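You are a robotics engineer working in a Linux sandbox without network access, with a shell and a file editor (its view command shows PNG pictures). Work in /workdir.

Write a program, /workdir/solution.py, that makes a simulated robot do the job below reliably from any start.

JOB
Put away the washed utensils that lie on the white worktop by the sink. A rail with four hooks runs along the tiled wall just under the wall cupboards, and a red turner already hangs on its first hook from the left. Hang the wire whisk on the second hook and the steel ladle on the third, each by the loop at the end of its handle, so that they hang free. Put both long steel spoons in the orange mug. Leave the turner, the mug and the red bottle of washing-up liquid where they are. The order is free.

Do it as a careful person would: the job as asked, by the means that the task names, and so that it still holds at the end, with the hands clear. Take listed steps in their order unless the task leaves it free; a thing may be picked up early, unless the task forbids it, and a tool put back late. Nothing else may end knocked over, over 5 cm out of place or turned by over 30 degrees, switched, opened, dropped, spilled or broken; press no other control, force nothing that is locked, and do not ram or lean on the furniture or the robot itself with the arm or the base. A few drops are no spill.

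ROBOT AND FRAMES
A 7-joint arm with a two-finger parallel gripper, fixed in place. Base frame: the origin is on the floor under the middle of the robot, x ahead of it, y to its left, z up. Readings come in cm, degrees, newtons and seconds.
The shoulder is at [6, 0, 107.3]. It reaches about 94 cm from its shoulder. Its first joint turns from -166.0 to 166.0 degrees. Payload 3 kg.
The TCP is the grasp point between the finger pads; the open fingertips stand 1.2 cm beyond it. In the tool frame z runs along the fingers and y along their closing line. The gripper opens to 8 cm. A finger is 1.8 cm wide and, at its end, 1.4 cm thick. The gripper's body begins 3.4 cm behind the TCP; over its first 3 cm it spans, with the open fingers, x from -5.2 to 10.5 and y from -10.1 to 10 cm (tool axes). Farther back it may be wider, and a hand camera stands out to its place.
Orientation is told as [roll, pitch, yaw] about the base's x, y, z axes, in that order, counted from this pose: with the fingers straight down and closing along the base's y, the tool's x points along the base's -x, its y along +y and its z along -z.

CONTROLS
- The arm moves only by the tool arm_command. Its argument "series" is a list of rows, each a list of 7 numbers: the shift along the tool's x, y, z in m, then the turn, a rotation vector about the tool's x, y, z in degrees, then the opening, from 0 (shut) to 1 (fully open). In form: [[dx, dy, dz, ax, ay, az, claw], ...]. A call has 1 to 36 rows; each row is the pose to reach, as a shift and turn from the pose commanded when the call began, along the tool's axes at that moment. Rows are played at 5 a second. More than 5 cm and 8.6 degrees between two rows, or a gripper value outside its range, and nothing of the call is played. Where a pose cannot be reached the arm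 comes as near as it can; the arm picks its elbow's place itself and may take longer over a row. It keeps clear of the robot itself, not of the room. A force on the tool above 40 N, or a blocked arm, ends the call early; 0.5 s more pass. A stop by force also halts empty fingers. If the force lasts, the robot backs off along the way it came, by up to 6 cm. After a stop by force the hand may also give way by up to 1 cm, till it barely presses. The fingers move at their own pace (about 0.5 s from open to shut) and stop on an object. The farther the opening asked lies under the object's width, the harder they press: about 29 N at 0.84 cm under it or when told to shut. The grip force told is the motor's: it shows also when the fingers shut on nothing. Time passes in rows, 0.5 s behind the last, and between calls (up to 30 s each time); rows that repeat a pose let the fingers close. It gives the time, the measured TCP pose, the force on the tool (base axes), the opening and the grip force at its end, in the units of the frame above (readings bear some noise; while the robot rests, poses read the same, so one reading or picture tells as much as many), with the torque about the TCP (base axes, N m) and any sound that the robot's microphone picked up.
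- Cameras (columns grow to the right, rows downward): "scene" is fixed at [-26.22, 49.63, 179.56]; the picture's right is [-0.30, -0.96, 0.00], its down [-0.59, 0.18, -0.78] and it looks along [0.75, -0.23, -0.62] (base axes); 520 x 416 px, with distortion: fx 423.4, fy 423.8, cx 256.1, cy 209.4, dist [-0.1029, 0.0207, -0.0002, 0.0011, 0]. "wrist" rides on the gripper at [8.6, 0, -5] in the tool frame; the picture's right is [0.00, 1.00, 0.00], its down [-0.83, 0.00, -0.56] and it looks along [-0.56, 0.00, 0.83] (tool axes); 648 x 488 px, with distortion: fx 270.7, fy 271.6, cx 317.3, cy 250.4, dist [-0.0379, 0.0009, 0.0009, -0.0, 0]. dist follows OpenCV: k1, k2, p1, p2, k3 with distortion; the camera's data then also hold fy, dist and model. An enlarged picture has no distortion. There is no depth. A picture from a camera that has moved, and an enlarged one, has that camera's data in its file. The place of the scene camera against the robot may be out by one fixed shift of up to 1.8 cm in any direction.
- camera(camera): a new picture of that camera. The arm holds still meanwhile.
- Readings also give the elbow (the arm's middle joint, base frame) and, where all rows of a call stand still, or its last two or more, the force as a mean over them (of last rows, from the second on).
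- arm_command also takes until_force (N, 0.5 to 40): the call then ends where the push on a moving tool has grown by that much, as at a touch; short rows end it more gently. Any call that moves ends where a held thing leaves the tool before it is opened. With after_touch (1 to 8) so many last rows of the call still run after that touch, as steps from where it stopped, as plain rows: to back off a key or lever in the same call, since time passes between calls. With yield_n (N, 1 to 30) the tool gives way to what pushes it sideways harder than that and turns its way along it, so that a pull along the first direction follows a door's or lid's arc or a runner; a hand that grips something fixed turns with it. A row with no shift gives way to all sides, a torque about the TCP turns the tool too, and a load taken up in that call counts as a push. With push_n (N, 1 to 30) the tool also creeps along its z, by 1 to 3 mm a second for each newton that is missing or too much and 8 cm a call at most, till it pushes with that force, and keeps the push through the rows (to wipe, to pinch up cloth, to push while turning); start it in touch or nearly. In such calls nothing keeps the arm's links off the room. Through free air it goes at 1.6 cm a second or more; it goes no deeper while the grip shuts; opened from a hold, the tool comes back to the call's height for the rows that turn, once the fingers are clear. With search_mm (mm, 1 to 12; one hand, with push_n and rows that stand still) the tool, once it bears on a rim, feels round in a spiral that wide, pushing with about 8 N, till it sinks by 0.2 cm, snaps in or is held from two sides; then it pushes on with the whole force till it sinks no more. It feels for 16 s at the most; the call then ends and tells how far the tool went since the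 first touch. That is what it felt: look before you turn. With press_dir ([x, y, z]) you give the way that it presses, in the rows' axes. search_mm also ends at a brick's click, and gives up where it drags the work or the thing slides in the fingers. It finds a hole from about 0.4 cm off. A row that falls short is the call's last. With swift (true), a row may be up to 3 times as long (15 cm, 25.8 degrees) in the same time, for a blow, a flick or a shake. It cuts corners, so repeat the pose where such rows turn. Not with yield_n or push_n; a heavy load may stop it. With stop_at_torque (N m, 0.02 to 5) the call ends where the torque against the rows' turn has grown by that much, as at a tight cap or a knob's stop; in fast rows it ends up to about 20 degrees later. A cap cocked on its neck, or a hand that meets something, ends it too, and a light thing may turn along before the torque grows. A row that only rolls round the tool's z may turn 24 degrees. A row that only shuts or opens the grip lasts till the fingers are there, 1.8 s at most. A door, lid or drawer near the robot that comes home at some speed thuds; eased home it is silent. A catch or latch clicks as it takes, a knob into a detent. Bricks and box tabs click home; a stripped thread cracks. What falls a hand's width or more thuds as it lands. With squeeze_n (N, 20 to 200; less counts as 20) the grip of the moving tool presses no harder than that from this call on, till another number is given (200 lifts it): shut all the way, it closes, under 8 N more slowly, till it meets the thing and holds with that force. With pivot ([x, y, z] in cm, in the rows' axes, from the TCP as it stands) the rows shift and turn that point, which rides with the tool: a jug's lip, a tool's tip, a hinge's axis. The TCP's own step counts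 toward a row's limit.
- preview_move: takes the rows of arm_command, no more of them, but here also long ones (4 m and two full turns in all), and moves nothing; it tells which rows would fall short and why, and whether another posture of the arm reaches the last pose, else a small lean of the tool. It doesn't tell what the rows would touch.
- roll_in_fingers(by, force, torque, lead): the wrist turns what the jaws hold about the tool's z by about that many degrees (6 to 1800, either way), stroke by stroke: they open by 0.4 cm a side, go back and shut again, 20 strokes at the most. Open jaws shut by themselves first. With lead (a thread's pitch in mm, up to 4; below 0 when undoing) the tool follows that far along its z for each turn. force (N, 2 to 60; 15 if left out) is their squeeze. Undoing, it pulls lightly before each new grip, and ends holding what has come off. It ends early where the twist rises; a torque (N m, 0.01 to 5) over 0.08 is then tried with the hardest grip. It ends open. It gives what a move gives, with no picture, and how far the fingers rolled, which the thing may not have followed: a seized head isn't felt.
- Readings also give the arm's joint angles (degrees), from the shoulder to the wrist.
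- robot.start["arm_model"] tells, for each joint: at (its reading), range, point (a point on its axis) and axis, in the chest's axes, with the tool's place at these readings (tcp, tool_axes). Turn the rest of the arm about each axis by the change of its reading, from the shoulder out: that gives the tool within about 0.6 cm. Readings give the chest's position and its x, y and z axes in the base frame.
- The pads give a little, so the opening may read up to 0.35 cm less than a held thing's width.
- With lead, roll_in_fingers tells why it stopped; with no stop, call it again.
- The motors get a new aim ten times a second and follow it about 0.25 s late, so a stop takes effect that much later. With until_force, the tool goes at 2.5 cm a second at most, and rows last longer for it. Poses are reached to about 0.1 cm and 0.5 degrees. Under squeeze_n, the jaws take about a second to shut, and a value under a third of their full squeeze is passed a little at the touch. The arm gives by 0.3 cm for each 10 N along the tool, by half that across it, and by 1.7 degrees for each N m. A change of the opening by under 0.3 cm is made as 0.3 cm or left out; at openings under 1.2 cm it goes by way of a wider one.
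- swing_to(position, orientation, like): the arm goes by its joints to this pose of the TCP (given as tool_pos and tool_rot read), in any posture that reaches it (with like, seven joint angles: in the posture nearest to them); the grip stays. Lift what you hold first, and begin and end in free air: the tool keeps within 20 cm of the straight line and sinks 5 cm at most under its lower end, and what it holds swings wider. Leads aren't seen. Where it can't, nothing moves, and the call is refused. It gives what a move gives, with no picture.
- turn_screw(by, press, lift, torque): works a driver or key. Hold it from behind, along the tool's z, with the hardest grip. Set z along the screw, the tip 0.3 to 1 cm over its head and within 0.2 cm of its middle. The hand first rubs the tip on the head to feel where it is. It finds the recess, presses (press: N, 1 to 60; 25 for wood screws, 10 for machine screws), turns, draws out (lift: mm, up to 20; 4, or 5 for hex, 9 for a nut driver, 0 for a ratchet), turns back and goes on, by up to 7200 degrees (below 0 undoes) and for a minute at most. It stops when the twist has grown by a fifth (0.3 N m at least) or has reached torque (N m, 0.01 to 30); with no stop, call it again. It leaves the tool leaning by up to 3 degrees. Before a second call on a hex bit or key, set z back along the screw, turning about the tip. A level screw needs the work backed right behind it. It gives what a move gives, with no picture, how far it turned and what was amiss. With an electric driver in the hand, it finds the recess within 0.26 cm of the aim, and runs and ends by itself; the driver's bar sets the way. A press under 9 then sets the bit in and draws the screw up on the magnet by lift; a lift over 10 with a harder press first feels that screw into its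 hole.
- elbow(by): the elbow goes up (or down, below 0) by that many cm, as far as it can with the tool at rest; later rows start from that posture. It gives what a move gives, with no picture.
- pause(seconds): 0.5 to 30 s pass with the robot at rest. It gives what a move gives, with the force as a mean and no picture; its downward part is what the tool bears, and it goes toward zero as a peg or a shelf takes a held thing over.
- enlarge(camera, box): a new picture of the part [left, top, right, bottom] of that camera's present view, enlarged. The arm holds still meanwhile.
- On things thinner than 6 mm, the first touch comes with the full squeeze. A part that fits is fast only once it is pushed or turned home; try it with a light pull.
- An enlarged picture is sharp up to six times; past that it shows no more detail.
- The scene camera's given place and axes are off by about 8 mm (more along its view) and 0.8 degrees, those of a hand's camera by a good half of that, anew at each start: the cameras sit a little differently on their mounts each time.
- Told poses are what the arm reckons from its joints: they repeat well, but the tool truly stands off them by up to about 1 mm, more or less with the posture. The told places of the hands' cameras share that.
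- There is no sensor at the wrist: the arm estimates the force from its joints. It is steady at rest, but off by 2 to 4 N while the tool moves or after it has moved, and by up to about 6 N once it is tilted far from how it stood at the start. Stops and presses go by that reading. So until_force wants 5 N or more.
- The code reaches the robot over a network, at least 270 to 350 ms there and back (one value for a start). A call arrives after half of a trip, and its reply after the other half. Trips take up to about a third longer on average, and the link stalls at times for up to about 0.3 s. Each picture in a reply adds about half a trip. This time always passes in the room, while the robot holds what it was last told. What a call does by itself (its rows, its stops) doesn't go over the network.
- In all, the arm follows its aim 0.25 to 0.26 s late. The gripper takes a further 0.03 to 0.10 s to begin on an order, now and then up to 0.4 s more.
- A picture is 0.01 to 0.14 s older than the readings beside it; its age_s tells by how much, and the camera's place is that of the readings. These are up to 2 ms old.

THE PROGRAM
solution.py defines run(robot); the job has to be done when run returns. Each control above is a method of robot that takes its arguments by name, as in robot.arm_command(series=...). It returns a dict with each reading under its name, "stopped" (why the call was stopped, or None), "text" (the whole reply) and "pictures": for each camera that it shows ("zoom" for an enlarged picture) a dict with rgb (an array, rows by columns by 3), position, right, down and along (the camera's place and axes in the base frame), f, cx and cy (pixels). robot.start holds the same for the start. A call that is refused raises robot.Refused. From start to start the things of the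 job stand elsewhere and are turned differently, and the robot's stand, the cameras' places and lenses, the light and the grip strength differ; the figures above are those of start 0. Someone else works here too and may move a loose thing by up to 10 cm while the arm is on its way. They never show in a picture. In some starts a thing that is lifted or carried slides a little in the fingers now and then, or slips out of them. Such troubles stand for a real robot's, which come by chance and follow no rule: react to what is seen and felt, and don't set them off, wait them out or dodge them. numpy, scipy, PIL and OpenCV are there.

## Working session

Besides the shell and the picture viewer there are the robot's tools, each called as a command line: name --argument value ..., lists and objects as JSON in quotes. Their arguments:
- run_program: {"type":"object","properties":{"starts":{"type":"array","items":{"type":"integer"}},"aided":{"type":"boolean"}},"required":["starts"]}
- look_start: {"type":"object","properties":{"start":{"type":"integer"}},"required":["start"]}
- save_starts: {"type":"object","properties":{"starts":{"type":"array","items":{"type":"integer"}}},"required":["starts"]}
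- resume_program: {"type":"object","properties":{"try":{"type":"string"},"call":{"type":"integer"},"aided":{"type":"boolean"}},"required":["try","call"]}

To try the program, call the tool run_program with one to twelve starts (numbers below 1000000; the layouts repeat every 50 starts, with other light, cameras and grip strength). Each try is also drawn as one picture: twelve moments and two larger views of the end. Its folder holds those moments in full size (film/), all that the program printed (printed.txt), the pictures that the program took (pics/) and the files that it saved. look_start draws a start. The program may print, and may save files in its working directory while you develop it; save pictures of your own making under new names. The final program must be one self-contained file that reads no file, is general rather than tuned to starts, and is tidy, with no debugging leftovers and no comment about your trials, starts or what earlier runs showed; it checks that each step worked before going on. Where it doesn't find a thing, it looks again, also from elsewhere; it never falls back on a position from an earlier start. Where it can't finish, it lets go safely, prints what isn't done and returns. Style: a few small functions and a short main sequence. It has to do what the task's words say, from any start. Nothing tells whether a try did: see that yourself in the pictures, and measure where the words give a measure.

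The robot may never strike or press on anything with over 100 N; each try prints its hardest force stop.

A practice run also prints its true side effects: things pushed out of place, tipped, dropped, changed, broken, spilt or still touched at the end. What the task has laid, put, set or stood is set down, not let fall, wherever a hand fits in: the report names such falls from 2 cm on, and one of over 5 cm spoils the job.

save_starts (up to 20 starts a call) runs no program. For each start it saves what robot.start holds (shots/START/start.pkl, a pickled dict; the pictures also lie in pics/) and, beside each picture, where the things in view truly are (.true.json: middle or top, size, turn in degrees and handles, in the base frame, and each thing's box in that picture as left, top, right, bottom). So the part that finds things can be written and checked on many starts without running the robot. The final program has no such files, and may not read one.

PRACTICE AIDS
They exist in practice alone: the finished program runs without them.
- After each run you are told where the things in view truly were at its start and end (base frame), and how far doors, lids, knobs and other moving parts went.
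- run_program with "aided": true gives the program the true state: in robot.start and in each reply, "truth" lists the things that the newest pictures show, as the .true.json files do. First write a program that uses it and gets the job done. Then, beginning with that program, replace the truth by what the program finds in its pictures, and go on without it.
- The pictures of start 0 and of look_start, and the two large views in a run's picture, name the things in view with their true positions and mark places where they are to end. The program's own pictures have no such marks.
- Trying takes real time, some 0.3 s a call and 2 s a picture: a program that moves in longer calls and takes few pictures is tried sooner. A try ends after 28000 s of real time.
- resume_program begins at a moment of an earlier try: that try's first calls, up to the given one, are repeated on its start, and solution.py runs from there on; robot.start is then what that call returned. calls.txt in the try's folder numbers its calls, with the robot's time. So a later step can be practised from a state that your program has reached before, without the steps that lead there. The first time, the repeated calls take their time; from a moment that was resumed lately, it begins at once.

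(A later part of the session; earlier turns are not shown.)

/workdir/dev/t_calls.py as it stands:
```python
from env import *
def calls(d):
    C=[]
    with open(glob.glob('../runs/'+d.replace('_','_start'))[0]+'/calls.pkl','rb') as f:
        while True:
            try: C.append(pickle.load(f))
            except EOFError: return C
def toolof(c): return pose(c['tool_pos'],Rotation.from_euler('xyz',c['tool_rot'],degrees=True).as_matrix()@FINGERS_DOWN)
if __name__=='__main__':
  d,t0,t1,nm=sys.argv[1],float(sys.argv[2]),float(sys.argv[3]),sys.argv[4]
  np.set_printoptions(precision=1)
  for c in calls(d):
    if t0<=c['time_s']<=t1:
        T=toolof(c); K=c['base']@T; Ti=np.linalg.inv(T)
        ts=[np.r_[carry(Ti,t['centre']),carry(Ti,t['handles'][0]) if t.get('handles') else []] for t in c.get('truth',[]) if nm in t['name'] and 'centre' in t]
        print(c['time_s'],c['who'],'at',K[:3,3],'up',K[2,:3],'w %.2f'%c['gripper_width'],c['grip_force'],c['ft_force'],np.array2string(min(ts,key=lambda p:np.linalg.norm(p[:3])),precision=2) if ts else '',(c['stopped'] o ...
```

```bash
cd /workdir; cut -c1-220 runs/052_start118/log.txt | head -150
```

```text
[0/4] kitchen 0.81 0.54 [ 4.74 91.23  0.    0.    0.   90.11]
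[19/49] spot mug 0.75 [-49.14 -75.52] -120.02
[19/62] spot ladle 0.73 [-22.18 -24.25] -0.34
[19/80] spot first spoon 1.00 [-30.78 -53.26] 12.84
[19/104] spot second spoon 0.94 [-51.12 -34.62] -177.51
[19/131] spot whisk 0.63 [-41.37  -8.77] 173.71
[96/257] hook whisk 0.70 [ -0.18   0.16 142.32] [5, 6]
[109/276] close whisk 0.84 [-0.23  0.33 -0.02 -0.04  0.    0.54] 0.00 7
[123/296] close whisk 0.35 [-0.35 -0.5  -0.03 -0.05  0.    0.66] 0.00 9
[123/296] FAILED the whisk is no longer where it was seen
[141/334] spot mug 0.65 [-49.16 -75.76] -127.29
[141/341] spot ladle 0.78 [-22.13 -24.2 ] -0.07
[141/348] spot first spoon 1.03 [-30.84 -53.41] 13.18
[141/356] spot second spoon 0.94 [-51.15 -34.64] -177.77
[141/362] spot whisk 0.42 [-41.57 -10.26] 172.38
[141/376] spot whisk 0.43 [-35.82 -11.78] 178.96
[217/482] hook whisk 0.65 [ -0.03  -0.22 142.29] [15, 16]
[232/503] close whisk 0.76 [ 5.26 -2.45  0.38  0.32  0.   -4.44] 0.00 17
[246/527] close whisk 0.35 [ 0.17 -0.26  0.01 -0.05 -0.    0.67] 0.00 19
[246/527] FAILED the whisk is no longer where it was seen
[261/580] spot mug 0.82 [-49.07 -75.84] -120.26
[261/598] spot ladle 0.73 [-22.24 -24.29] -0.30
[261/612] spot first spoon 0.98 [-30.77 -53.34] 12.63
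[261/623] spot second spoon 0.90 [-51.16 -34.44] -178.33
[261/632] spot whisk 0.57 [-41.21  -8.73] 173.30
[261/636] spot whisk 0.58 [-41.18  -8.72] 173.23
[328/727] hook whisk 0.57 [  0.22  -0.01 142.79] [24, 25]
[342/747] close whisk 0.71 [-0.19 -0.17 -0.01 -0.01 -0.    0.11] 0.00 26
[356/769] close whisk 0.48 [ 0.21  0.43  0.02 -0.08  0.    1.08] 0.00 28
[356/769] FAILED the whisk is no longer where it was seen
[375/813] spot mug 0.69 [-49.12 -75.73] -123.38
[375/821] spot ladle 0.84 [-22.11 -24.18] 0.00
[375/827] spot first spoon 0.96 [-51.15 -34.69] -177.70
[375/835] spot second spoon 0.94 [-30.84 -53.45] 13.25
[375/847] spot whisk 0.46 [-13.94 -13.87] -16.50
[375/864] spot whisk 0.45 [-13.94 -13.63] -14.29
[436/946] hook ladle 0.65 [  0.17 -10.3  142.44] [34, 35]
[460/985] close ladle 0.94 [ 0.44 -0.16 -0.04 -0.02 -0.   -0.21] 0.00 36
[472/1004] close ladle 0.73 [-0.    0.    0.    0.02  0.    0.21] 0.00 37
[477/1009] down [-0.02  0.02  0.02  0.11  0.2   0.1 ] [0.3, 0.2, -1.5] None
[479/1015] grip 1.12 21.20
[481/1018]    TRUE in hand pick [ 4.25 -0.14 -3.3   9.99 -0.05 -1.04] 
[483/1024] held ladle 1.20 [-0.   -0.16  0.03  0.   -1.4   0.29] 1.12 38
[483/1027] plan 22 [array([-89., -55., -16.]), array([-77., -68., -18.])] [  47.37  -13.59   32.62  123.25  -99.24   68.22 -108.7 ]
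[483/1027] lead 7
[495/1054] held ladle 0.99 [-0.   -0.13 -0.32 -0.    0.71  0.02] 1.12 39
[500/1064] held ladle 1.12 [ 0.    0.06  0.17  0.   -0.08 -0.15] 1.12 40
[516/1096] lowered 0 [ 0.03 -1.44 -2.26] [-0.1, -0.6, -2.6] None expected 0.83
[521/1110] held ladle 1.13 [ 0.   -0.04 -0.02 -0.    0.56 -0.11] 1.12 41
[537/1143] lowered 0.30 [ 0.3  -2.06 -2.25] [-0.6, 0.7, -1.0] None expected 0.83
[543/1155] held ladle 1.13 [ 0.   -0.06  0.01 -0.    0.19  0.05] 1.12 42
[559/1187] lowered -0.30 [-0.3  -2.33 -2.2 ] [-2.0, -0.2, -2.3] None expected 0.83
[565/1198] FAILED the ladle would not catch on its hook
[566/1200] lay down ladle 1 [ -1.75 -21.    92.6    0.    -5.3    0.  ]
[584/1236]    TRUE in hand lay_down [ 4.33 -0.15 -3.07 10.08  0.07 -0.71] [ 0.08 -0.01  0.23  0.08  0.12  0.33]
[607/1271] hangs ladle 0.07 43
[615/1284] hangs ladle 0.10 44
[638/1325] spot mug 0.84 [-49.15 -75.62] -119.81
[638/1336] spot ladle 0.38 [ -2.19 -20.85] -1.01
[638/1341] spot first spoon 0.96 [-30.82 -53.29] 12.81
[638/1346] spot second spoon 0.94 [-51.16 -34.62] -177.49
[638/1350] spot whisk 0.40 [-24.54 -21.04] 178.56
[638/1355] spot ladle 0.29 [ -1.63 -22.18] -3.81
[638/1359] spot whisk 0.40 [-31.46 -19.98] 177.44
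[638/1368] again whisk 0.38 [-31.46 -20.02] 177.40
[672/1410] close whisk 0.51 [-3.48  0.95 -0.25 -0.2  -0.    2.81] 0.00 49
[672/1410] again whisk 0.36 [-25.36 -20.95] 177.92
[680/1423] close whisk 0.50 [ 2.53  0.18  0.18  0.06  0.   -0.82] 0.00 50
[680/1452] again ladle 0.42 [ -2.35 -22.98] -6.45
[696/1479] close ladle 0.96 [-0.14  2.36  0.01  0.58  0.    6.22] 0.00 51
[712/1501] close second spoon 0.94 [-0.27 -0.05 -0.01  0.01 -0.   -0.38] 0.00 52
[712/1501] end -0.28 1.00
[717/1509] close second spoon 0.67 [-0.   -0.03 -0.    0.   -0.   -0.13] 0.00 53
[717/1509] end -0.10 0.00
[722/1514] down [ 0.04 -0.05 -0.14 -0.   -0.2  -0.03] [-0.2, -0.3, 3.0] None
[724/1518] grip 0.76 21.20
[725/1521]    TRUE in hand pick [-4.94  0.04  1.54] 
[728/1527] held second spoon 0.85 [ 0.19  0.05  0.   -0.   -0.    0.42] 0.76 54
[728/1528] mug plan (195, 24, 60) 7 [  39.1    26.39    2.79   76.85  -33.81   58.49 -114.08]
[735/1544] held second spoon 0.87 [-0.    0.16 -0.    0.   -0.    0.06] 0.76 55
[735/1548] close mug 0.95 [-0.17  0.11  0.    0.   -0.    2.24] 0.00 56
[746/1566] lowered 0 0.05 [-1.4, 0.7, -0.3] None 0.76
[748/1569]    TRUE in hand stand_in_mug [-6.13  0.99  2.65] [-1.19  0.94  1.11]
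[764/1598] stands 1.25 -159.02 [ 0.16  0.13 -0.06 -0.    0.39  0.63] 57
[764/1600] slide ladle [-4.58 -3.87  0.    0.    0.    0.  ] (-19, 0, 0.87) [  0.    0.   -0.8 180.    0.    0. ] 0
[774/1623] close ladle 0.94 [-0.11  0.1   0.01 -0.06  0.   -0.66] 0.00 58
[801/1670] slid [-0.3, -0.4, -1.7] None 1.12
[838/1726] hook ladle 0.74 [ -0.08  -9.96 142.32] [59, 60]
[860/1766] close ladle 0.74 [ 0.32  0.84 -0.03  0.1   0.    1.08] 0.00 61
[872/1782] close ladle 0.73 [-0.02 -0.83  0.   -0.25  0.   -2.65] 0.00 62
[877/1787] down [-0.04 -0.01  0.06 -0.06 -0.15 -0.04] [-0.8, -0.1, 0.7] None
[879/1792] grip 1.15 20.70
[881/1795]    TRUE in hand pick [ 4.12  0.   -2.64  9.48  0.02  0.46] 
[883/1801] held ladle 1.25 [ 0.    0.15  0.    0.   -3.47 -0.12] 1.15 63
[883/1805] plan 29 [array([-88., -59., -20.]), array([-76., -71., -22.])] [  58.57  -11.     23.66  124.85 -108.88   71.95  -99.78]
[883/1805] lead 7
[899/1836] held ladle 1.04 [ 0.   -0.06 -0.37  0.    2.13  0.05] 1.15 64
[903/1845] held ladle 1.17 [ 0.   -0.04 -0.14  0.   -2.4   0.25] 1.15 65
[919/1873] lowered 0 [-0.05 -1.6  -2.23] [0.6, -1.1, -0.6] None expected 0.77
[924/1884] held ladle 1.18 [-0.   -0.   -0.01 -0.   -0.53 -0.19] 1.15 66
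[941/1913] lowered 0.30 [ 0.32 -2.15 -2.23] [-2.6, -2.0, -2.8] None expected 0.77
[946/1924] held ladle 1.14 [ 0.   -0.03  0.05  0.    0.37  0.1 ] 1.15 67
[962/1953] lowered -0.30 [-0.28 -2.47 -2.23] [0.5, 0.0, -1.1] None expected 0.77
[968/1962] FAILED the ladle would not catch on its hook
[969/1965] lay down ladle 1 [ -2.1 -26.   92.6   0.   -5.3   0. ]
[987/1999]    TRUE in hand lay_down [ 3.94 -0.08 -2.82  9.47 -0.01  0.11] [-0.18 -0.08 -0.19 -0.01 -0.03 -0.35]
[989/2001]    TRUE in hand lay_down [ 4.   -0.14 -2.49  9.53 -0.07  0.34] [ 0.06 -0.06  0.33  0.06 -0.06  0.23]
[1008/2029] hangs ladle 0.07 68
[1016/2041] hangs ladle 0.11 69
[1038/2081] spot mug 0.57 [-49.16 -75.64] -134.55
[1038/2088] spot ladle 0.29 [-22.18 -45.46] 179.49
[1038/2093] spot first spoon 1.03 [-30.86 -53.35] 13.16
[1038/2099] spot whisk 0.46 [-31.55 -26.67] -178.16
[1038/2108] spot ladle 0.29 [-22.18 -45.41] 179.50
[1038/2114] spot whisk 0.47 [-31.53 -26.6 ] -178.91
[1038/2122] spot second spoon 0.42 [-40.31  -8.66] 175.19
[1038/2137] again ladle 0.32 [-37.48  -8.5 ] 167.87
[1075/2183] close ladle 0.46 [  1.51  -0.1   -0.54 -83.75   7.2    8.86] -84.00 75
[1075/2183] again ladle 0.30 [-22.46 -45.5 ] 179.77
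[1101/2224] close ladle 0.56 [ 2.22  0.26  0.31 30.63  1.17 -6.97] 115.00 76
[1101/2224] again ladle 0.26 [-15.3  -13.28] -14.15
[1113/2244] close ladle 0.58 [-0.12  0.3   0.01  0.24  0.    2.62] 0.00 77
[1130/2265] stands 1.26 -159.16 [-0.1   0.07  0.05  0.    0.03  0.54] 78
[1130/2266] slide first spoon [-5.02  3.28  0.    0.    0.   -0.  ] (-12, 0, -0.22) [ -0.     0.     1.2  127.28 127.28   0.  ] 1
[1155/2298] close first spoon 1.07 [-0.02 -0.18 -0.    0.01  0.   -0.3 ] 0.00 79
[1155/2298] end 0.15 1.00
[1170/2320] slid [-0.3, 2.4, 4.1] None 0.00
[1181/2337] close first spoon 0.74 [-0.61  0.31 -0.01  0.    0.   -0.07] 0.00 80
[1181/2337] end 0.10 1.00
[1186/2343] close first spoon 0.62 [-0.   -0.07 -0.    0.   -0.   -0.02] 0.00 81
[1186/2343] end -0.35 1.00
[1190/2348] down [ 0.02  0.03 -0.12 -0.23  0.16 -0.17] [-0.9, -0.7, 3.1] None
[1193/2353] grip 0.78 20.80
[1194/2355]    TRUE in hand pick [-5.    0.    1.49] 
[1196/2361] held first spoon 0.91 [-0.06  0.13  0.    0.    0.    0.58] 0.76 82
[1196/2362] mug plan (180, 24, 90) 5 [  36.96   19.54    0.84   88.63  -28.93   46.44 -127.45]
[1220/2403] held first spoon 0.92 [ 0.05  0.23 -0.   -0.    0.   -0.26] 0.76 83
[1220/2406] close mug 0.84 [-0.26  0.05  0.    0.   -0.   -1.57] 0.00 84
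[1231/2424] lowered 0 -0.05 [-2.4, -0.3, -1.1] None 0.76
[1233/2427]    TRUE in hand stand_in_mug [-6.28  0.98  2.51] [-1.29  0.98  1.03]
[1254/2454] stands 1.05 -156.23 [ 0.16 -0.11  0.35  0.    1.58 -3.45] 85
[1254/2454] FAILED the arm can't get there
[1274/2489] spot mug 0.68 [-49.17 -75.81] -120.15
[1274/2494] spot ladle 0.45 [ -2.17 -26.38] -0.87
[1274/2498] spot whisk 0.40 [-29.41 -25.74] 174.01
[1274/2504] spot ladle 0.46 [ -2.17 -26.37] -0.87
[1274/2509] spot whisk 0.54 [-40.95  -8.89] 174.01
[1274/2513] spot first spoon 0.21 [-43.21  -9.9 ] 168.90
[1274/2517] spot second spoon 0.15 [-39.52 -10.57] 168.80
[1307/2554] stands 1.13 -153.43 [ 0.08  0.25  0.09 -0.    2.16  3.07] 90
```

```bash
cd /workdir; cut -c1-220 runs/052_start118/log.txt | sed -n 150,215p; cat dev/t_th.py; ls runs/052_start118 | head -30; ls runs/052_start118/film
```

```text
[1307/2554] stands 1.13 -153.43 [ 0.08  0.25  0.09 -0.    2.16  3.07] 90
[1307/2556] slide ladle [-5.67  1.97  0.    0.    0.    0.  ] (-19, 0, 0.87) [  0.    0.   -0.8 180.    0.    0. ] 0
[1318/2577] close ladle 0.82 [-0.05  0.14  0.    0.04 -0.    0.43] 0.00 91
[1345/2614] slid [0.6, -0.8, -1.4] None 1.12
[1382/2662] hook ladle 0.58 [  0.17 -10.16 142.4 ] [92, 93]
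[1403/2693] close ladle 0.74 [-0.07 -0.52  0.01  0.01 -0.    0.09] 0.00 94
[1415/2707] close ladle 0.74 [-0.    0.15  0.    0.07  0.    0.75] 0.00 95
[1419/2711] down [-0.01  0.04 -0.04  0.04  0.15 -0.02] [-0.4, -1.0, -1.2] None
[1422/2715] grip 1.12 21.30
[1423/2718]    TRUE in hand pick [ 4.43 -0.1  -2.51  9.69 -0.01  0.61] 
[1425/2724] held ladle 1.21 [-0.   -0.18 -0.18  0.   -3.33  0.39] 1.12 96
[1425/2728] plan 16 [array([-88., -59., -20.]), array([-76., -71., -22.])] [  50.78  -11.04   30.94  124.33 -108.5    70.73  -98.65]
[1425/2728] lead 7
[1444/2765] held ladle 1.05 [-0.   -0.04 -0.26  0.    2.87  0.01] 1.12 97
[1448/2774] held ladle 1.19 [-0.   -0.01 -0.09  0.   -3.28  0.07] 1.12 98
[1452/2781]    TRUE in hand thread_ladle [ 4.19  0.02 -2.71  9.71  0.1  -0.03] [-0.23  0.12 -0.2   0.02  0.11 -0.64]
[1460/2794] lowered 0 [ 0.05 -0.69  0.87] [-0.4, 0.9, 1.7] stopped in row 32: the force on the tool changed by as much as was asked; the commanded pose now lies on the row's line, as far along as the tool got expected 0.
[1460/2796] held ladle 1.05 [-0.    0.   -0.05  0.   -3.93 -1.01] 1.15 99
[1465/2805] swung [-2.6, -2.5, -1.9] None
[1470/2814]    TRUE in hand hang [ 4.39 -4.08 -3.15  9.64 -1.79 -0.77] [ 0.2  -4.1  -0.44 -0.07 -1.89 -0.74]
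[1483/2835] hangs ladle 0.74 100
[1522/2885] hook whisk 0.64 [  0.18  -0.18 142.51] [101, 102]
[1536/2905] close whisk 0.75 [ 0.06  0.01  0.   -0.09  0.    1.26] 0.00 103
[1550/2923] close whisk 0.35 [ 0.14 -0.    0.01  0.   -0.   -0.01] 0.00 105
[1550/2923] FAILED the whisk is no longer where it was seen
[1563/2942] hangs ladle 0.69 106
[1589/2987] spot mug 0.57 [-49.07 -75.88] -139.69
[1589/2993] spot whisk 0.48 [-40.22  -8.88] 174.44
[1589/2999] spot whisk 0.43 [-13.81 -12.95] -9.17
[1589/3005] spot first spoon 0.34 [-30.4   -9.28] -175.02
[1589/3011] spot second spoon 0.35 [-30.38  -9.28] -175.02
[1626/3049] stands 0.92 -155.50 [ 0.16 -0.01  0.24  0.    2.02 -3.4 ] 112
[1668/3100] hook whisk 0.55 [  0.34  -0.18 142.43] [113, 114]
[1686/3122] close whisk 0.63 [ 0.07  0.57  0.    0.06  0.   -0.89] 0.00 115
[1705/3145] close whisk 0.57 [ 0.02 -0.9   0.    0.5  -0.   -6.95] 0.00 117
[1705/3149] loop 0.13 [-14.19 -13.19  92.09] -31.44 [116, 118]
[1705/3149] FAILED the whisk's loop can't be made out
[1715/3160] hangs ladle 0.73 119
[1734/3191] spot mug 0.58 [-49.05 -75.88] -121.07
[1734/3196] spot whisk 0.55 [-40.66  -8.72] 173.71
[1734/3200] spot whisk 0.54 [-40.68  -8.72] 173.72
[1734/3204] spot first spoon 0.00 [-62.47 -32.33] -90.38
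[1734/3208] spot second spoon 0.00 [-62.47 -32.33] -90.04
[1777/3254] stands 1.15 -153.97 [ 0.14  0.13  0.14 -0.    2.51  2.05] 124
[1829/3323] hook whisk 0.60 [  0.12  -0.21 142.45] [125, 126]
[1843/3341] close whisk 0.84 [ 0.32  0.36  0.02 -0.02  0.    0.32] 0.00 127
[1856/3358] close whisk 0.41 [-0.07  0.07 -0.01 -0.04  0.    0.58] 0.00 129
[1856/3358] FAILED the whisk is no longer where it was seen
[1867/3373] hangs ladle 0.75 130
[1893/3418] spot mug 0.57 [-49.11 -75.94] -123.41
[1893/3424] spot whisk 0.56 [-40.95  -8.45] 172.75
[1893/3429] spot whisk 0.56 [-40.97  -8.84] 173.79
[1893/3434] spot first spoon 0.19 [-21.51 -14.06] -13.58
[1893/3440] spot second spoon 0.24 [-20.36 -14.2 ] -14.69
[1930/3478] stands 0.97 -156.06 [ 0.19 -0.05  0.39  0.    2.19 -3.42] 136
[1971/3531] hook whisk 0.55 [  0.39  -0.11 142.6 ] [137, 138]
[1992/3559] close whisk 0.88 [-0.18 -0.2  -0.01 -0.05 -0.    0.68] 0.00 139
[2006/3577] close whisk 0.38 [ 0.29  0.39  0.02 -0.07  0.    0.94] 0.00 141
[2006/3577] FAILED the whisk is no longer where it was seen
[2021/3598] hangs ladle 0.68 142
[2044/3639] spot mug 0.66 [-49.06 -75.82] -120.80
[2044/3644] spot whisk 0.55 [-40.77  -8.63] 173.67
[2044/3649] spot whisk 0.55 [-40.77  -8.63] 173.69
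[2044/3654] spot first spoon 0.16 [-39.32 -10.54] 170.22
[2044/3659] spot second spoon 0.16 [-39.33 -10.54] 170.22
[2076/3695] stands 1.15 -153.75 [-0.    0.17  0.16  0.    1.75  2.6 ] 147
from t_calls import *
np.set_printoptions(precision=1)
for d in sorted(glob.glob('../runs/039_*')+glob.glob('../runs/04[058]_*')+glob.glob('../runs/05*')):
    nm=d.split('/')[-1].replace('_start','_'); C=calls(nm); hk={}
    for c in C:
        for t in c.get('truth',[]):
            if 'third' in t['name'] and 'top' in t: hk=np.array(t['top'])
    for i,c in enumerate(C):
        if c['who']=='thread_ladle' and C[i-1]['who']!='thread_ladle':
            R=c['base'][:3,:3]; f0=R@C[i-1]['ft_force']; s=nm+' '
            for c in C[i:i+2]:
                T=c['base']@toolof(c); P=T@c['held']; H=carry(c['base'],hk)
                t=[t for t in c.get('truth',[]) if t['name']=='ladle']
                if t and t[0].get('handles'):
                    ctr,h=carry(c['base'],t[0]['centre']),carry(c['base'],t[0]['handles'][0])
                    e=carry(np.linalg.inv(P),[ctr,h])
                else: e=np.zeros((2,3))
                s+=' F%s arch%s ctr%s h%s'%(R@c['ft_force']-f0,carry(P,.75*X)-H,e[0],e[1])
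            print(s,'rise %.0f'%np.degrees(np.arcsin(P[2,0])))
calls.pkl
calls.txt
film
film.png
fits.pkl
log.txt
pics
printed.txt
solution.py
start.pkl
view000.pkl
view001.pkl
view002.pkl
view003.pkl
view004.pkl
view005.pkl
view006.pkl
view007.pkl
view008.pkl
view009.pkl
view010.pkl
view011.pkl
view012.pkl
view013.pkl
view014.pkl
view015.pkl
view016.pkl
view017.pkl
view018.pkl
view019.pkl
00_0s.png
01_74s.png
02_186s.png
03_310s.png
04_627s.png
05_974s.png
06_1342s.png
07_1653s.png
08_2300s.png
09_2830s.png
10_3661s.png
11_3913s.png
```

```bash
cd /workdir; for r in 045 048 052; do for d in runs/${r}_*; do grep -h "lowered.*expected\|hook ladle\|hangs ladle" $d/log.txt | sed "s|^|$(basename $d) |" | cut -c1-150; grep -h "plan [0-9]" $d/log.txt | grep -v mug | sed "s|^|$(basename $d) |" | cut -c1-110 >/dev/null; done; done | grep -v "hangs ladle 0.[7-9]\|hangs ladle 1" | head -150
```

```text
045_start124 [229/440] hook ladle 0.57 [ -0.08 -10.38 142.44] [20, 21]
045_start124 [293/534] lowered 0 [ 0.15 -0.5   1.56] [-2.2, 2.3, -1.4] stopped in row 9: the force on the tool changed by as much as was asked; the co
045_start124 [316/572] hangs ladle 0.68 28
045_start75 [207/357] hook ladle 0.57 [ -0.28 -10.01 142.47] [20, 21]
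045_start75 [342/536] hook ladle 0.56 [ -0.57 -10.14 142.45] [30, 31]
045_start75 [419/656] lowered 0 [0.13 0.72 0.94] [1.6, -5.0, 2.1] stopped in row 13: the force on the tool changed by as much as was asked; the comman
045_start75 [448/693] hangs ladle 0.51 38
045_start77 [228/428] hook ladle 0.59 [  0.42 -10.75 142.37] [21, 22]
045_start77 [306/545] lowered 0 [0.05 0.63 1.11] [-1.4, -2.2, 1.2] stopped in row 13: the force on the tool changed by as much as was asked; the comma
045_start77 [335/587] hangs ladle 0.61 29
045_start77 [529/838] hangs ladle 0.62 45
045_start79 [226/442] hook ladle 0.64 [ -0.22 -10.38 142.32] [20, 21]
045_start79 [308/570] lowered 0 [0.11 0.8  0.59] [-3.4, 0.2, -0.5] stopped in row 16: the force on the tool changed by as much as was asked; the comma
045_start79 [515/865] hangs ladle 0.58 42
045_start81 [522/888] hook ladle 0.70 [  0.02 -10.19 142.29] [49, 50]
045_start81 [598/987] lowered 0 [0.08 0.84 1.22] [-0.7, -2.8, 0.8] stopped in row 12: the force on the tool changed by as much as was asked; the comma
045_start81 [622/1018] hangs ladle 0.61 57
045_start81 [772/1203] hangs ladle 0.64 71
045_start83 [201/379] hook ladle 0.75 [ -0.01 -10.09 142.55] [20, 21]
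045_start83 [281/499] lowered 0 [0.03 0.83 0.91] [1.7, -0.8, -1.1] stopped in row 14: the force on the tool changed by as much as was asked; the comma
045_start84 [218/419] hook ladle 0.62 [ -0.11 -10.61 142.23] [22, 23]
045_start84 [298/543] lowered 0 [0.02 0.91 0.91] [-0.6, -1.0, 3.9] stopped in row 13: the force on the tool changed by as much as was asked; the comma
045_start84 [326/583] hangs ladle 0.58 30
045_start85 [348/613] hook ladle 0.72 [  0.07 -10.17 142.47] [33, 34]
045_start85 [423/726] lowered 0 [0.03 0.86 0.97] [2.1, 1.3, -0.7] stopped in row 13: the force on the tool changed by as much as was asked; the comman
045_start85 [449/759] hangs ladle 0.59 41
045_start85 [557/900] hangs ladle 0.66 50
045_start87 [222/430] hook ladle 0.60 [ -0.01  -9.42 142.62] [21, 22]
045_start87 [300/552] lowered 0 [0.12 0.64 1.43] [-0.1, 3.6, -4.0] stopped in row 10: the force on the tool changed by as much as was asked; the comma
045_start87 [324/586] hangs ladle 0.55 29
045_start89 [206/390] hook ladle 0.69 [ -0.03 -10.22 142.42] [21, 22]
045_start89 [287/507] hangs ladle 0.09 27
045_start89 [293/515] hangs ladle 0.10 28
045_start89 [376/636] hook ladle 0.58 [ -0.1  -10.02 142.3 ] [34, 35]
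045_start89 [586/885] hook ladle 0.64 [  0.03 -10.27 142.42] [45, 46]
045_start89 [661/977] lowered 0 [0.11 0.75 0.98] [-1.8, -5.0, -3.6] stopped in row 14: the force on the tool changed by as much as was asked; the comm
045_start89 [982/1367] hangs ladle 0.69 85
048_start101 [220/426] hook ladle 0.77 [  0.09 -10.22 142.55] [20, 21]
048_start101 [300/568] lowered 0 [0.06 0.86 0.65] [-1.7, 3.5, -2.5] stopped in row 16: the force on the tool changed by as much as was asked; the comm
048_start101 [326/607] hangs ladle 0.65 28
048_start102 [237/409] hook ladle 0.81 [  0.03  -9.82 142.51] [20, 21]
048_start102 [358/603] hook ladle 0.79 [ -0.27 -10.18 142.4 ] [29, 30]
048_start102 [443/734] lowered 0 [-0.03  0.96  0.75] [-2.2, -2.5, 1.7] stopped in row 16: the force on the tool changed by as much as was asked; the c
048_start102 [471/776] hangs ladle 0.50 37
048_start102 [652/1038] hangs ladle 0.61 52
048_start104 [356/595] hook ladle 0.77 [  0.08 -10.29 142.39] [34, 35]
048_start104 [435/716] lowered 0 [0.05 0.44 1.43] [-2.3, 2.8, -3.2] stopped in row 11: the force on the tool changed by as much as was asked; the comm
048_start105 [215/434] hook ladle 0.57 [  0.16  -9.28 142.5 ] [21, 22]
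048_start105 [289/549] lowered 0 [0.14 0.75 1.76] [4.0, 6.2, 1.9] stopped in row 8: the force on the tool changed by as much as was asked; the command
048_start105 [347/642] hangs ladle 0.05 30
048_start105 [370/669] hangs ladle 0.11 31
048_start105 [458/819] hook ladle 0.68 [  0.26 -10.6  142.36] [37, 38]
048_start105 [531/942] lowered 0 [0.09 0.87 1.37] [3.4, 5.1, 0.0] stopped in row 11: the force on the tool changed by as much as was asked; the comman
048_start105 [559/984] hangs ladle 0.50 45
048_start107 [199/390] hook ladle 0.84 [  0.39 -10.55 142.61] [21, 22]
048_start107 [316/579] hook ladle 0.60 [  0.21  -9.99 142.35] [30, 31]
048_start107 [395/703] lowered 0 [0.05 0.68 0.89] [1.8, 2.7, -4.2] stopped in row 15: the force on the tool changed by as much as was asked; the comma
048_start108 [357/641] hook ladle 0.68 [ -0.12 -10.32 142.49] [33, 34]
048_start108 [442/768] hangs ladle 0.08 39
048_start108 [450/778] hangs ladle 0.11 40
048_start108 [916/1483] hook ladle 0.70 [  0.34  -9.83 142.66] [78, 79]
048_start108 [1001/1604] hangs ladle 0.14 85
048_start108 [1008/1615] hangs ladle 0.11 86
048_start110 [252/452] hook ladle 0.69 [  0.03 -10.56 142.61] [22, 23]
048_start110 [403/664] hook ladle 0.69 [  0.04 -10.19 142.43] [32, 33]
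048_start110 [513/823] hook ladle 0.73 [ -0.12 -10.14 142.4 ] [40, 41]
048_start110 [584/930] hangs ladle 0.09 46
048_start110 [598/946] hangs ladle 0.12 47
048_start110 [1039/1612] hook ladle 0.70 [ -0.09 -10.11 142.38] [81, 82]
048_start110 [1268/1935] hook ladle 0.65 [  0.   -10.41 142.48] [93, 94]
048_start110 [1496/2235] hook ladle 0.67 [ -0.1  -10.04 142.4 ] [106, 107]
048_start110 [1712/2501] hook ladle 0.71 [ -0.02 -10.23 142.39] [118, 119]
048_start110 [1942/2791] hook ladle 0.71 [ -0.1  -10.06 142.4 ] [131, 132]
048_start110 [2167/3069] hook ladle 0.71 [ -0.09 -10.08 142.46] [143, 144]
048_start110 [2423/3385] hook ladle 0.73 [ -0.03 -10.16 142.42] [156, 157]
048_start110 [2644/3696] hook ladle 0.66 [ -0.05 -10.2  142.49] [168, 169]
048_start110 [2979/4145] hook ladle 0.70 [ -0.04 -10.25 142.36] [187, 188]
048_start110 [3190/4433] hook ladle 0.69 [  0.04 -10.31 142.38] [200, 201]
048_start110 [3407/4731] hook ladle 0.67 [ -0.1  -10.15 142.4 ] [212, 213]
048_start110 [3624/5014] hook ladle 0.68 [ -0.07 -10.19 142.39] [225, 226]
048_start110 [3822/5286] hook ladle 0.67 [ -0.06 -10.2  142.39] [237, 238]
048_start110 [4111/5671] hook ladle 0.62 [ -0.12 -10.09 142.43] [256, 257]
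048_start110 [4342/5976] hook ladle 0.69 [ -0.04 -10.23 142.35] [269, 270]
048_start110 [4558/6283] hook ladle 0.66 [ -0.09 -10.16 142.41] [281, 282]
048_start111 [212/414] hook ladle 0.56 [  0.38 -10.07 142.43] [21, 22]
048_start111 [349/621] hook ladle 0.58 [ -0.01  -9.95 142.5 ] [31, 32]
048_start111 [480/812] hook ladle 0.65 [  0.25  -9.97 142.48] [40, 41]
048_start111 [559/943] lowered 0 [0.04 0.59 1.02] [0.6, -2.2, 2.5] stopped in row 13: the force on the tool changed by as much as was asked; the comma
048_start111 [588/987] hangs ladle 0.54 48
048_start111 [788/1264] hangs ladle 0.67 63
048_start113 [231/452] hook ladle 0.76 [  0.1  -10.19 142.48] [20, 21]
048_start113 [316/605] lowered 0 [-0.01  0.86  0.98] [0.1, -4.4, 3.4] stopped in row 14: the force on the tool changed by as much as was asked; the co
048_start113 [345/649] hangs ladle 0.57 28
048_start114 [240/467] hook ladle 0.67 [ -0.25 -10.09 142.49] [20, 21]
048_start114 [324/609] lowered 0 [-0.02  0.91  0.45] [-0.5, -2.0, 0.4] stopped in row 17: the force on the tool changed by as much as was asked; the c
048_start114 [353/651] hangs ladle 0.51 29
048_start116 [238/472] hook ladle 0.66 [ -0.06  -9.26 142.51] [21, 22]
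048_start116 [360/651] hook ladle 0.66 [ -0.75 -10.17 142.53] [30, 31]
048_start116 [439/776] lowered 0 [0.24 0.12 2.68] [6.5, -0.3, 2.7] stopped in row 6: the force on the tool changed by as much as was asked; the comman
048_start116 [475/830] hangs ladle 0.22 39
048_start116 [482/841] hangs ladle 0.11 40
048_start126 [246/468] hook ladle 0.70 [ -0.36  -9.74 142.34] [21, 22]
048_start126 [383/694] hangs ladle 0.05 27
048_start126 [404/719] hangs ladle 0.11 28
052_start117 [611/1304] hook ladle 0.68 [  0.16 -10.04 142.39] [47, 48]
052_start117 [695/1476] lowered 0 [-0.01  0.64  1.17] [2.4, 0.3, -2.7] stopped in row 32: the force on the tool changed by as much as was asked; the c
052_start117 [722/1528] hangs ladle 0.65 55
052_start118 [436/946] hook ladle 0.65 [  0.17 -10.3  142.44] [34, 35]
052_start118 [516/1096] lowered 0 [ 0.03 -1.44 -2.26] [-0.1, -0.6, -2.6] None expected 0.83
052_start118 [537/1143] lowered 0.30 [ 0.3  -2.06 -2.25] [-0.6, 0.7, -1.0] None expected 0.83
052_start118 [559/1187] lowered -0.30 [-0.3  -2.33 -2.2 ] [-2.0, -0.2, -2.3] None expected 0.83
052_start118 [607/1271] hangs ladle 0.07 43
052_start118 [615/1284] hangs ladle 0.10 44
052_start118 [838/1726] hook ladle 0.74 [ -0.08  -9.96 142.32] [59, 60]
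052_start118 [919/1873] lowered 0 [-0.05 -1.6  -2.23] [0.6, -1.1, -0.6] None expected 0.77
052_start118 [941/1913] lowered 0.30 [ 0.32 -2.15 -2.23] [-2.6, -2.0, -2.8] None expected 0.77
052_start118 [962/1953] lowered -0.30 [-0.28 -2.47 -2.23] [0.5, 0.0, -1.1] None expected 0.77
052_start118 [1008/2029] hangs ladle 0.07 68
052_start118 [1016/2041] hangs ladle 0.11 69
052_start118 [1382/2662] hook ladle 0.58 [  0.17 -10.16 142.4 ] [92, 93]
052_start118 [1460/2794] lowered 0 [ 0.05 -0.69  0.87] [-0.4, 0.9, 1.7] stopped in row 32: the force on the tool changed by as much as was asked; the 
052_start118 [1563/2942] hangs ladle 0.69 106
052_start118 [2021/3598] hangs ladle 0.68 142
052_start118 [2159/3803] hangs ladle 0.67 153
052_start118 [2304/4007] hangs ladle 0.67 165
052_start118 [2551/4359] hangs ladle 0.63 186
052_start118 [2968/4949] hangs ladle 0.68 220
052_start118 [3556/5713] hangs ladle 0.69 267
052_start118 [3848/6101] hangs ladle 0.64 291
052_start119 [250/627] hook ladle 0.76 [ -0.33 -10.21 142.55] [21, 22]
052_start119 [336/801] lowered 0 [-0.    0.85  0.74] [0.6, 1.8, -0.4] stopped in row 33: the force on the tool changed by as much as was asked; the co
052_start119 [363/858] hangs ladle 0.57 29
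052_start119 [472/1060] hangs ladle 0.69 42
052_start119 [840/1760] hangs ladle 0.60 79
052_start120 [378/900] hook ladle 0.75 [ -0.19 -10.5  142.34] [34, 35]
052_start120 [459/1059] hangs ladle 0.17 40
052_start120 [467/1071] hangs ladle 0.11 41
052_start120 [554/1218] hook ladle 0.56 [ -0.15 -10.44 142.64] [46, 47]
052_start120 [713/1535] lowered 0 [ 0.07 -0.1   1.37] [0.3, -1.1, -3.1] stopped in row 29: the force on the tool changed by as much as was asked; the 
052_start120 [743/1591] hangs ladle 0.57 59
052_start120 [780/1660] hangs ladle 0.56 63
052_start120 [998/2030] hangs ladle 0.56 83
052_start121 [474/1024] hook ladle 0.77 [ -0.12 -10.22 142.44] [40, 41]
052_start121 [572/1230] lowered 0 [-0.01  0.72  1.19] [3.8, -2.1, 2.6] stopped in row 32: the force on the tool changed by as much as was asked; the c
052_start121 [792/1619] hangs ladle 0.63 63
052_start122 [357/896] hook ladle 0.60 [  0.19  -9.98 142.51] [34, 35]
052_start122 [439/1062] lowered 0 [0.13 0.79 0.76] [2.1, 0.0, 4.8] stopped in row 34: the force on the tool changed by as much as was asked; the comma
052_start122 [466/1113] hangs ladle 0.56 42
052_start123 [373/934] hook ladle 0.75 [ -0.12 -10.03 142.32] [33, 34]
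052_start123 [518/1184] hook ladle 0.69 [ -0.17 -10.23 142.33] [42, 43]
```

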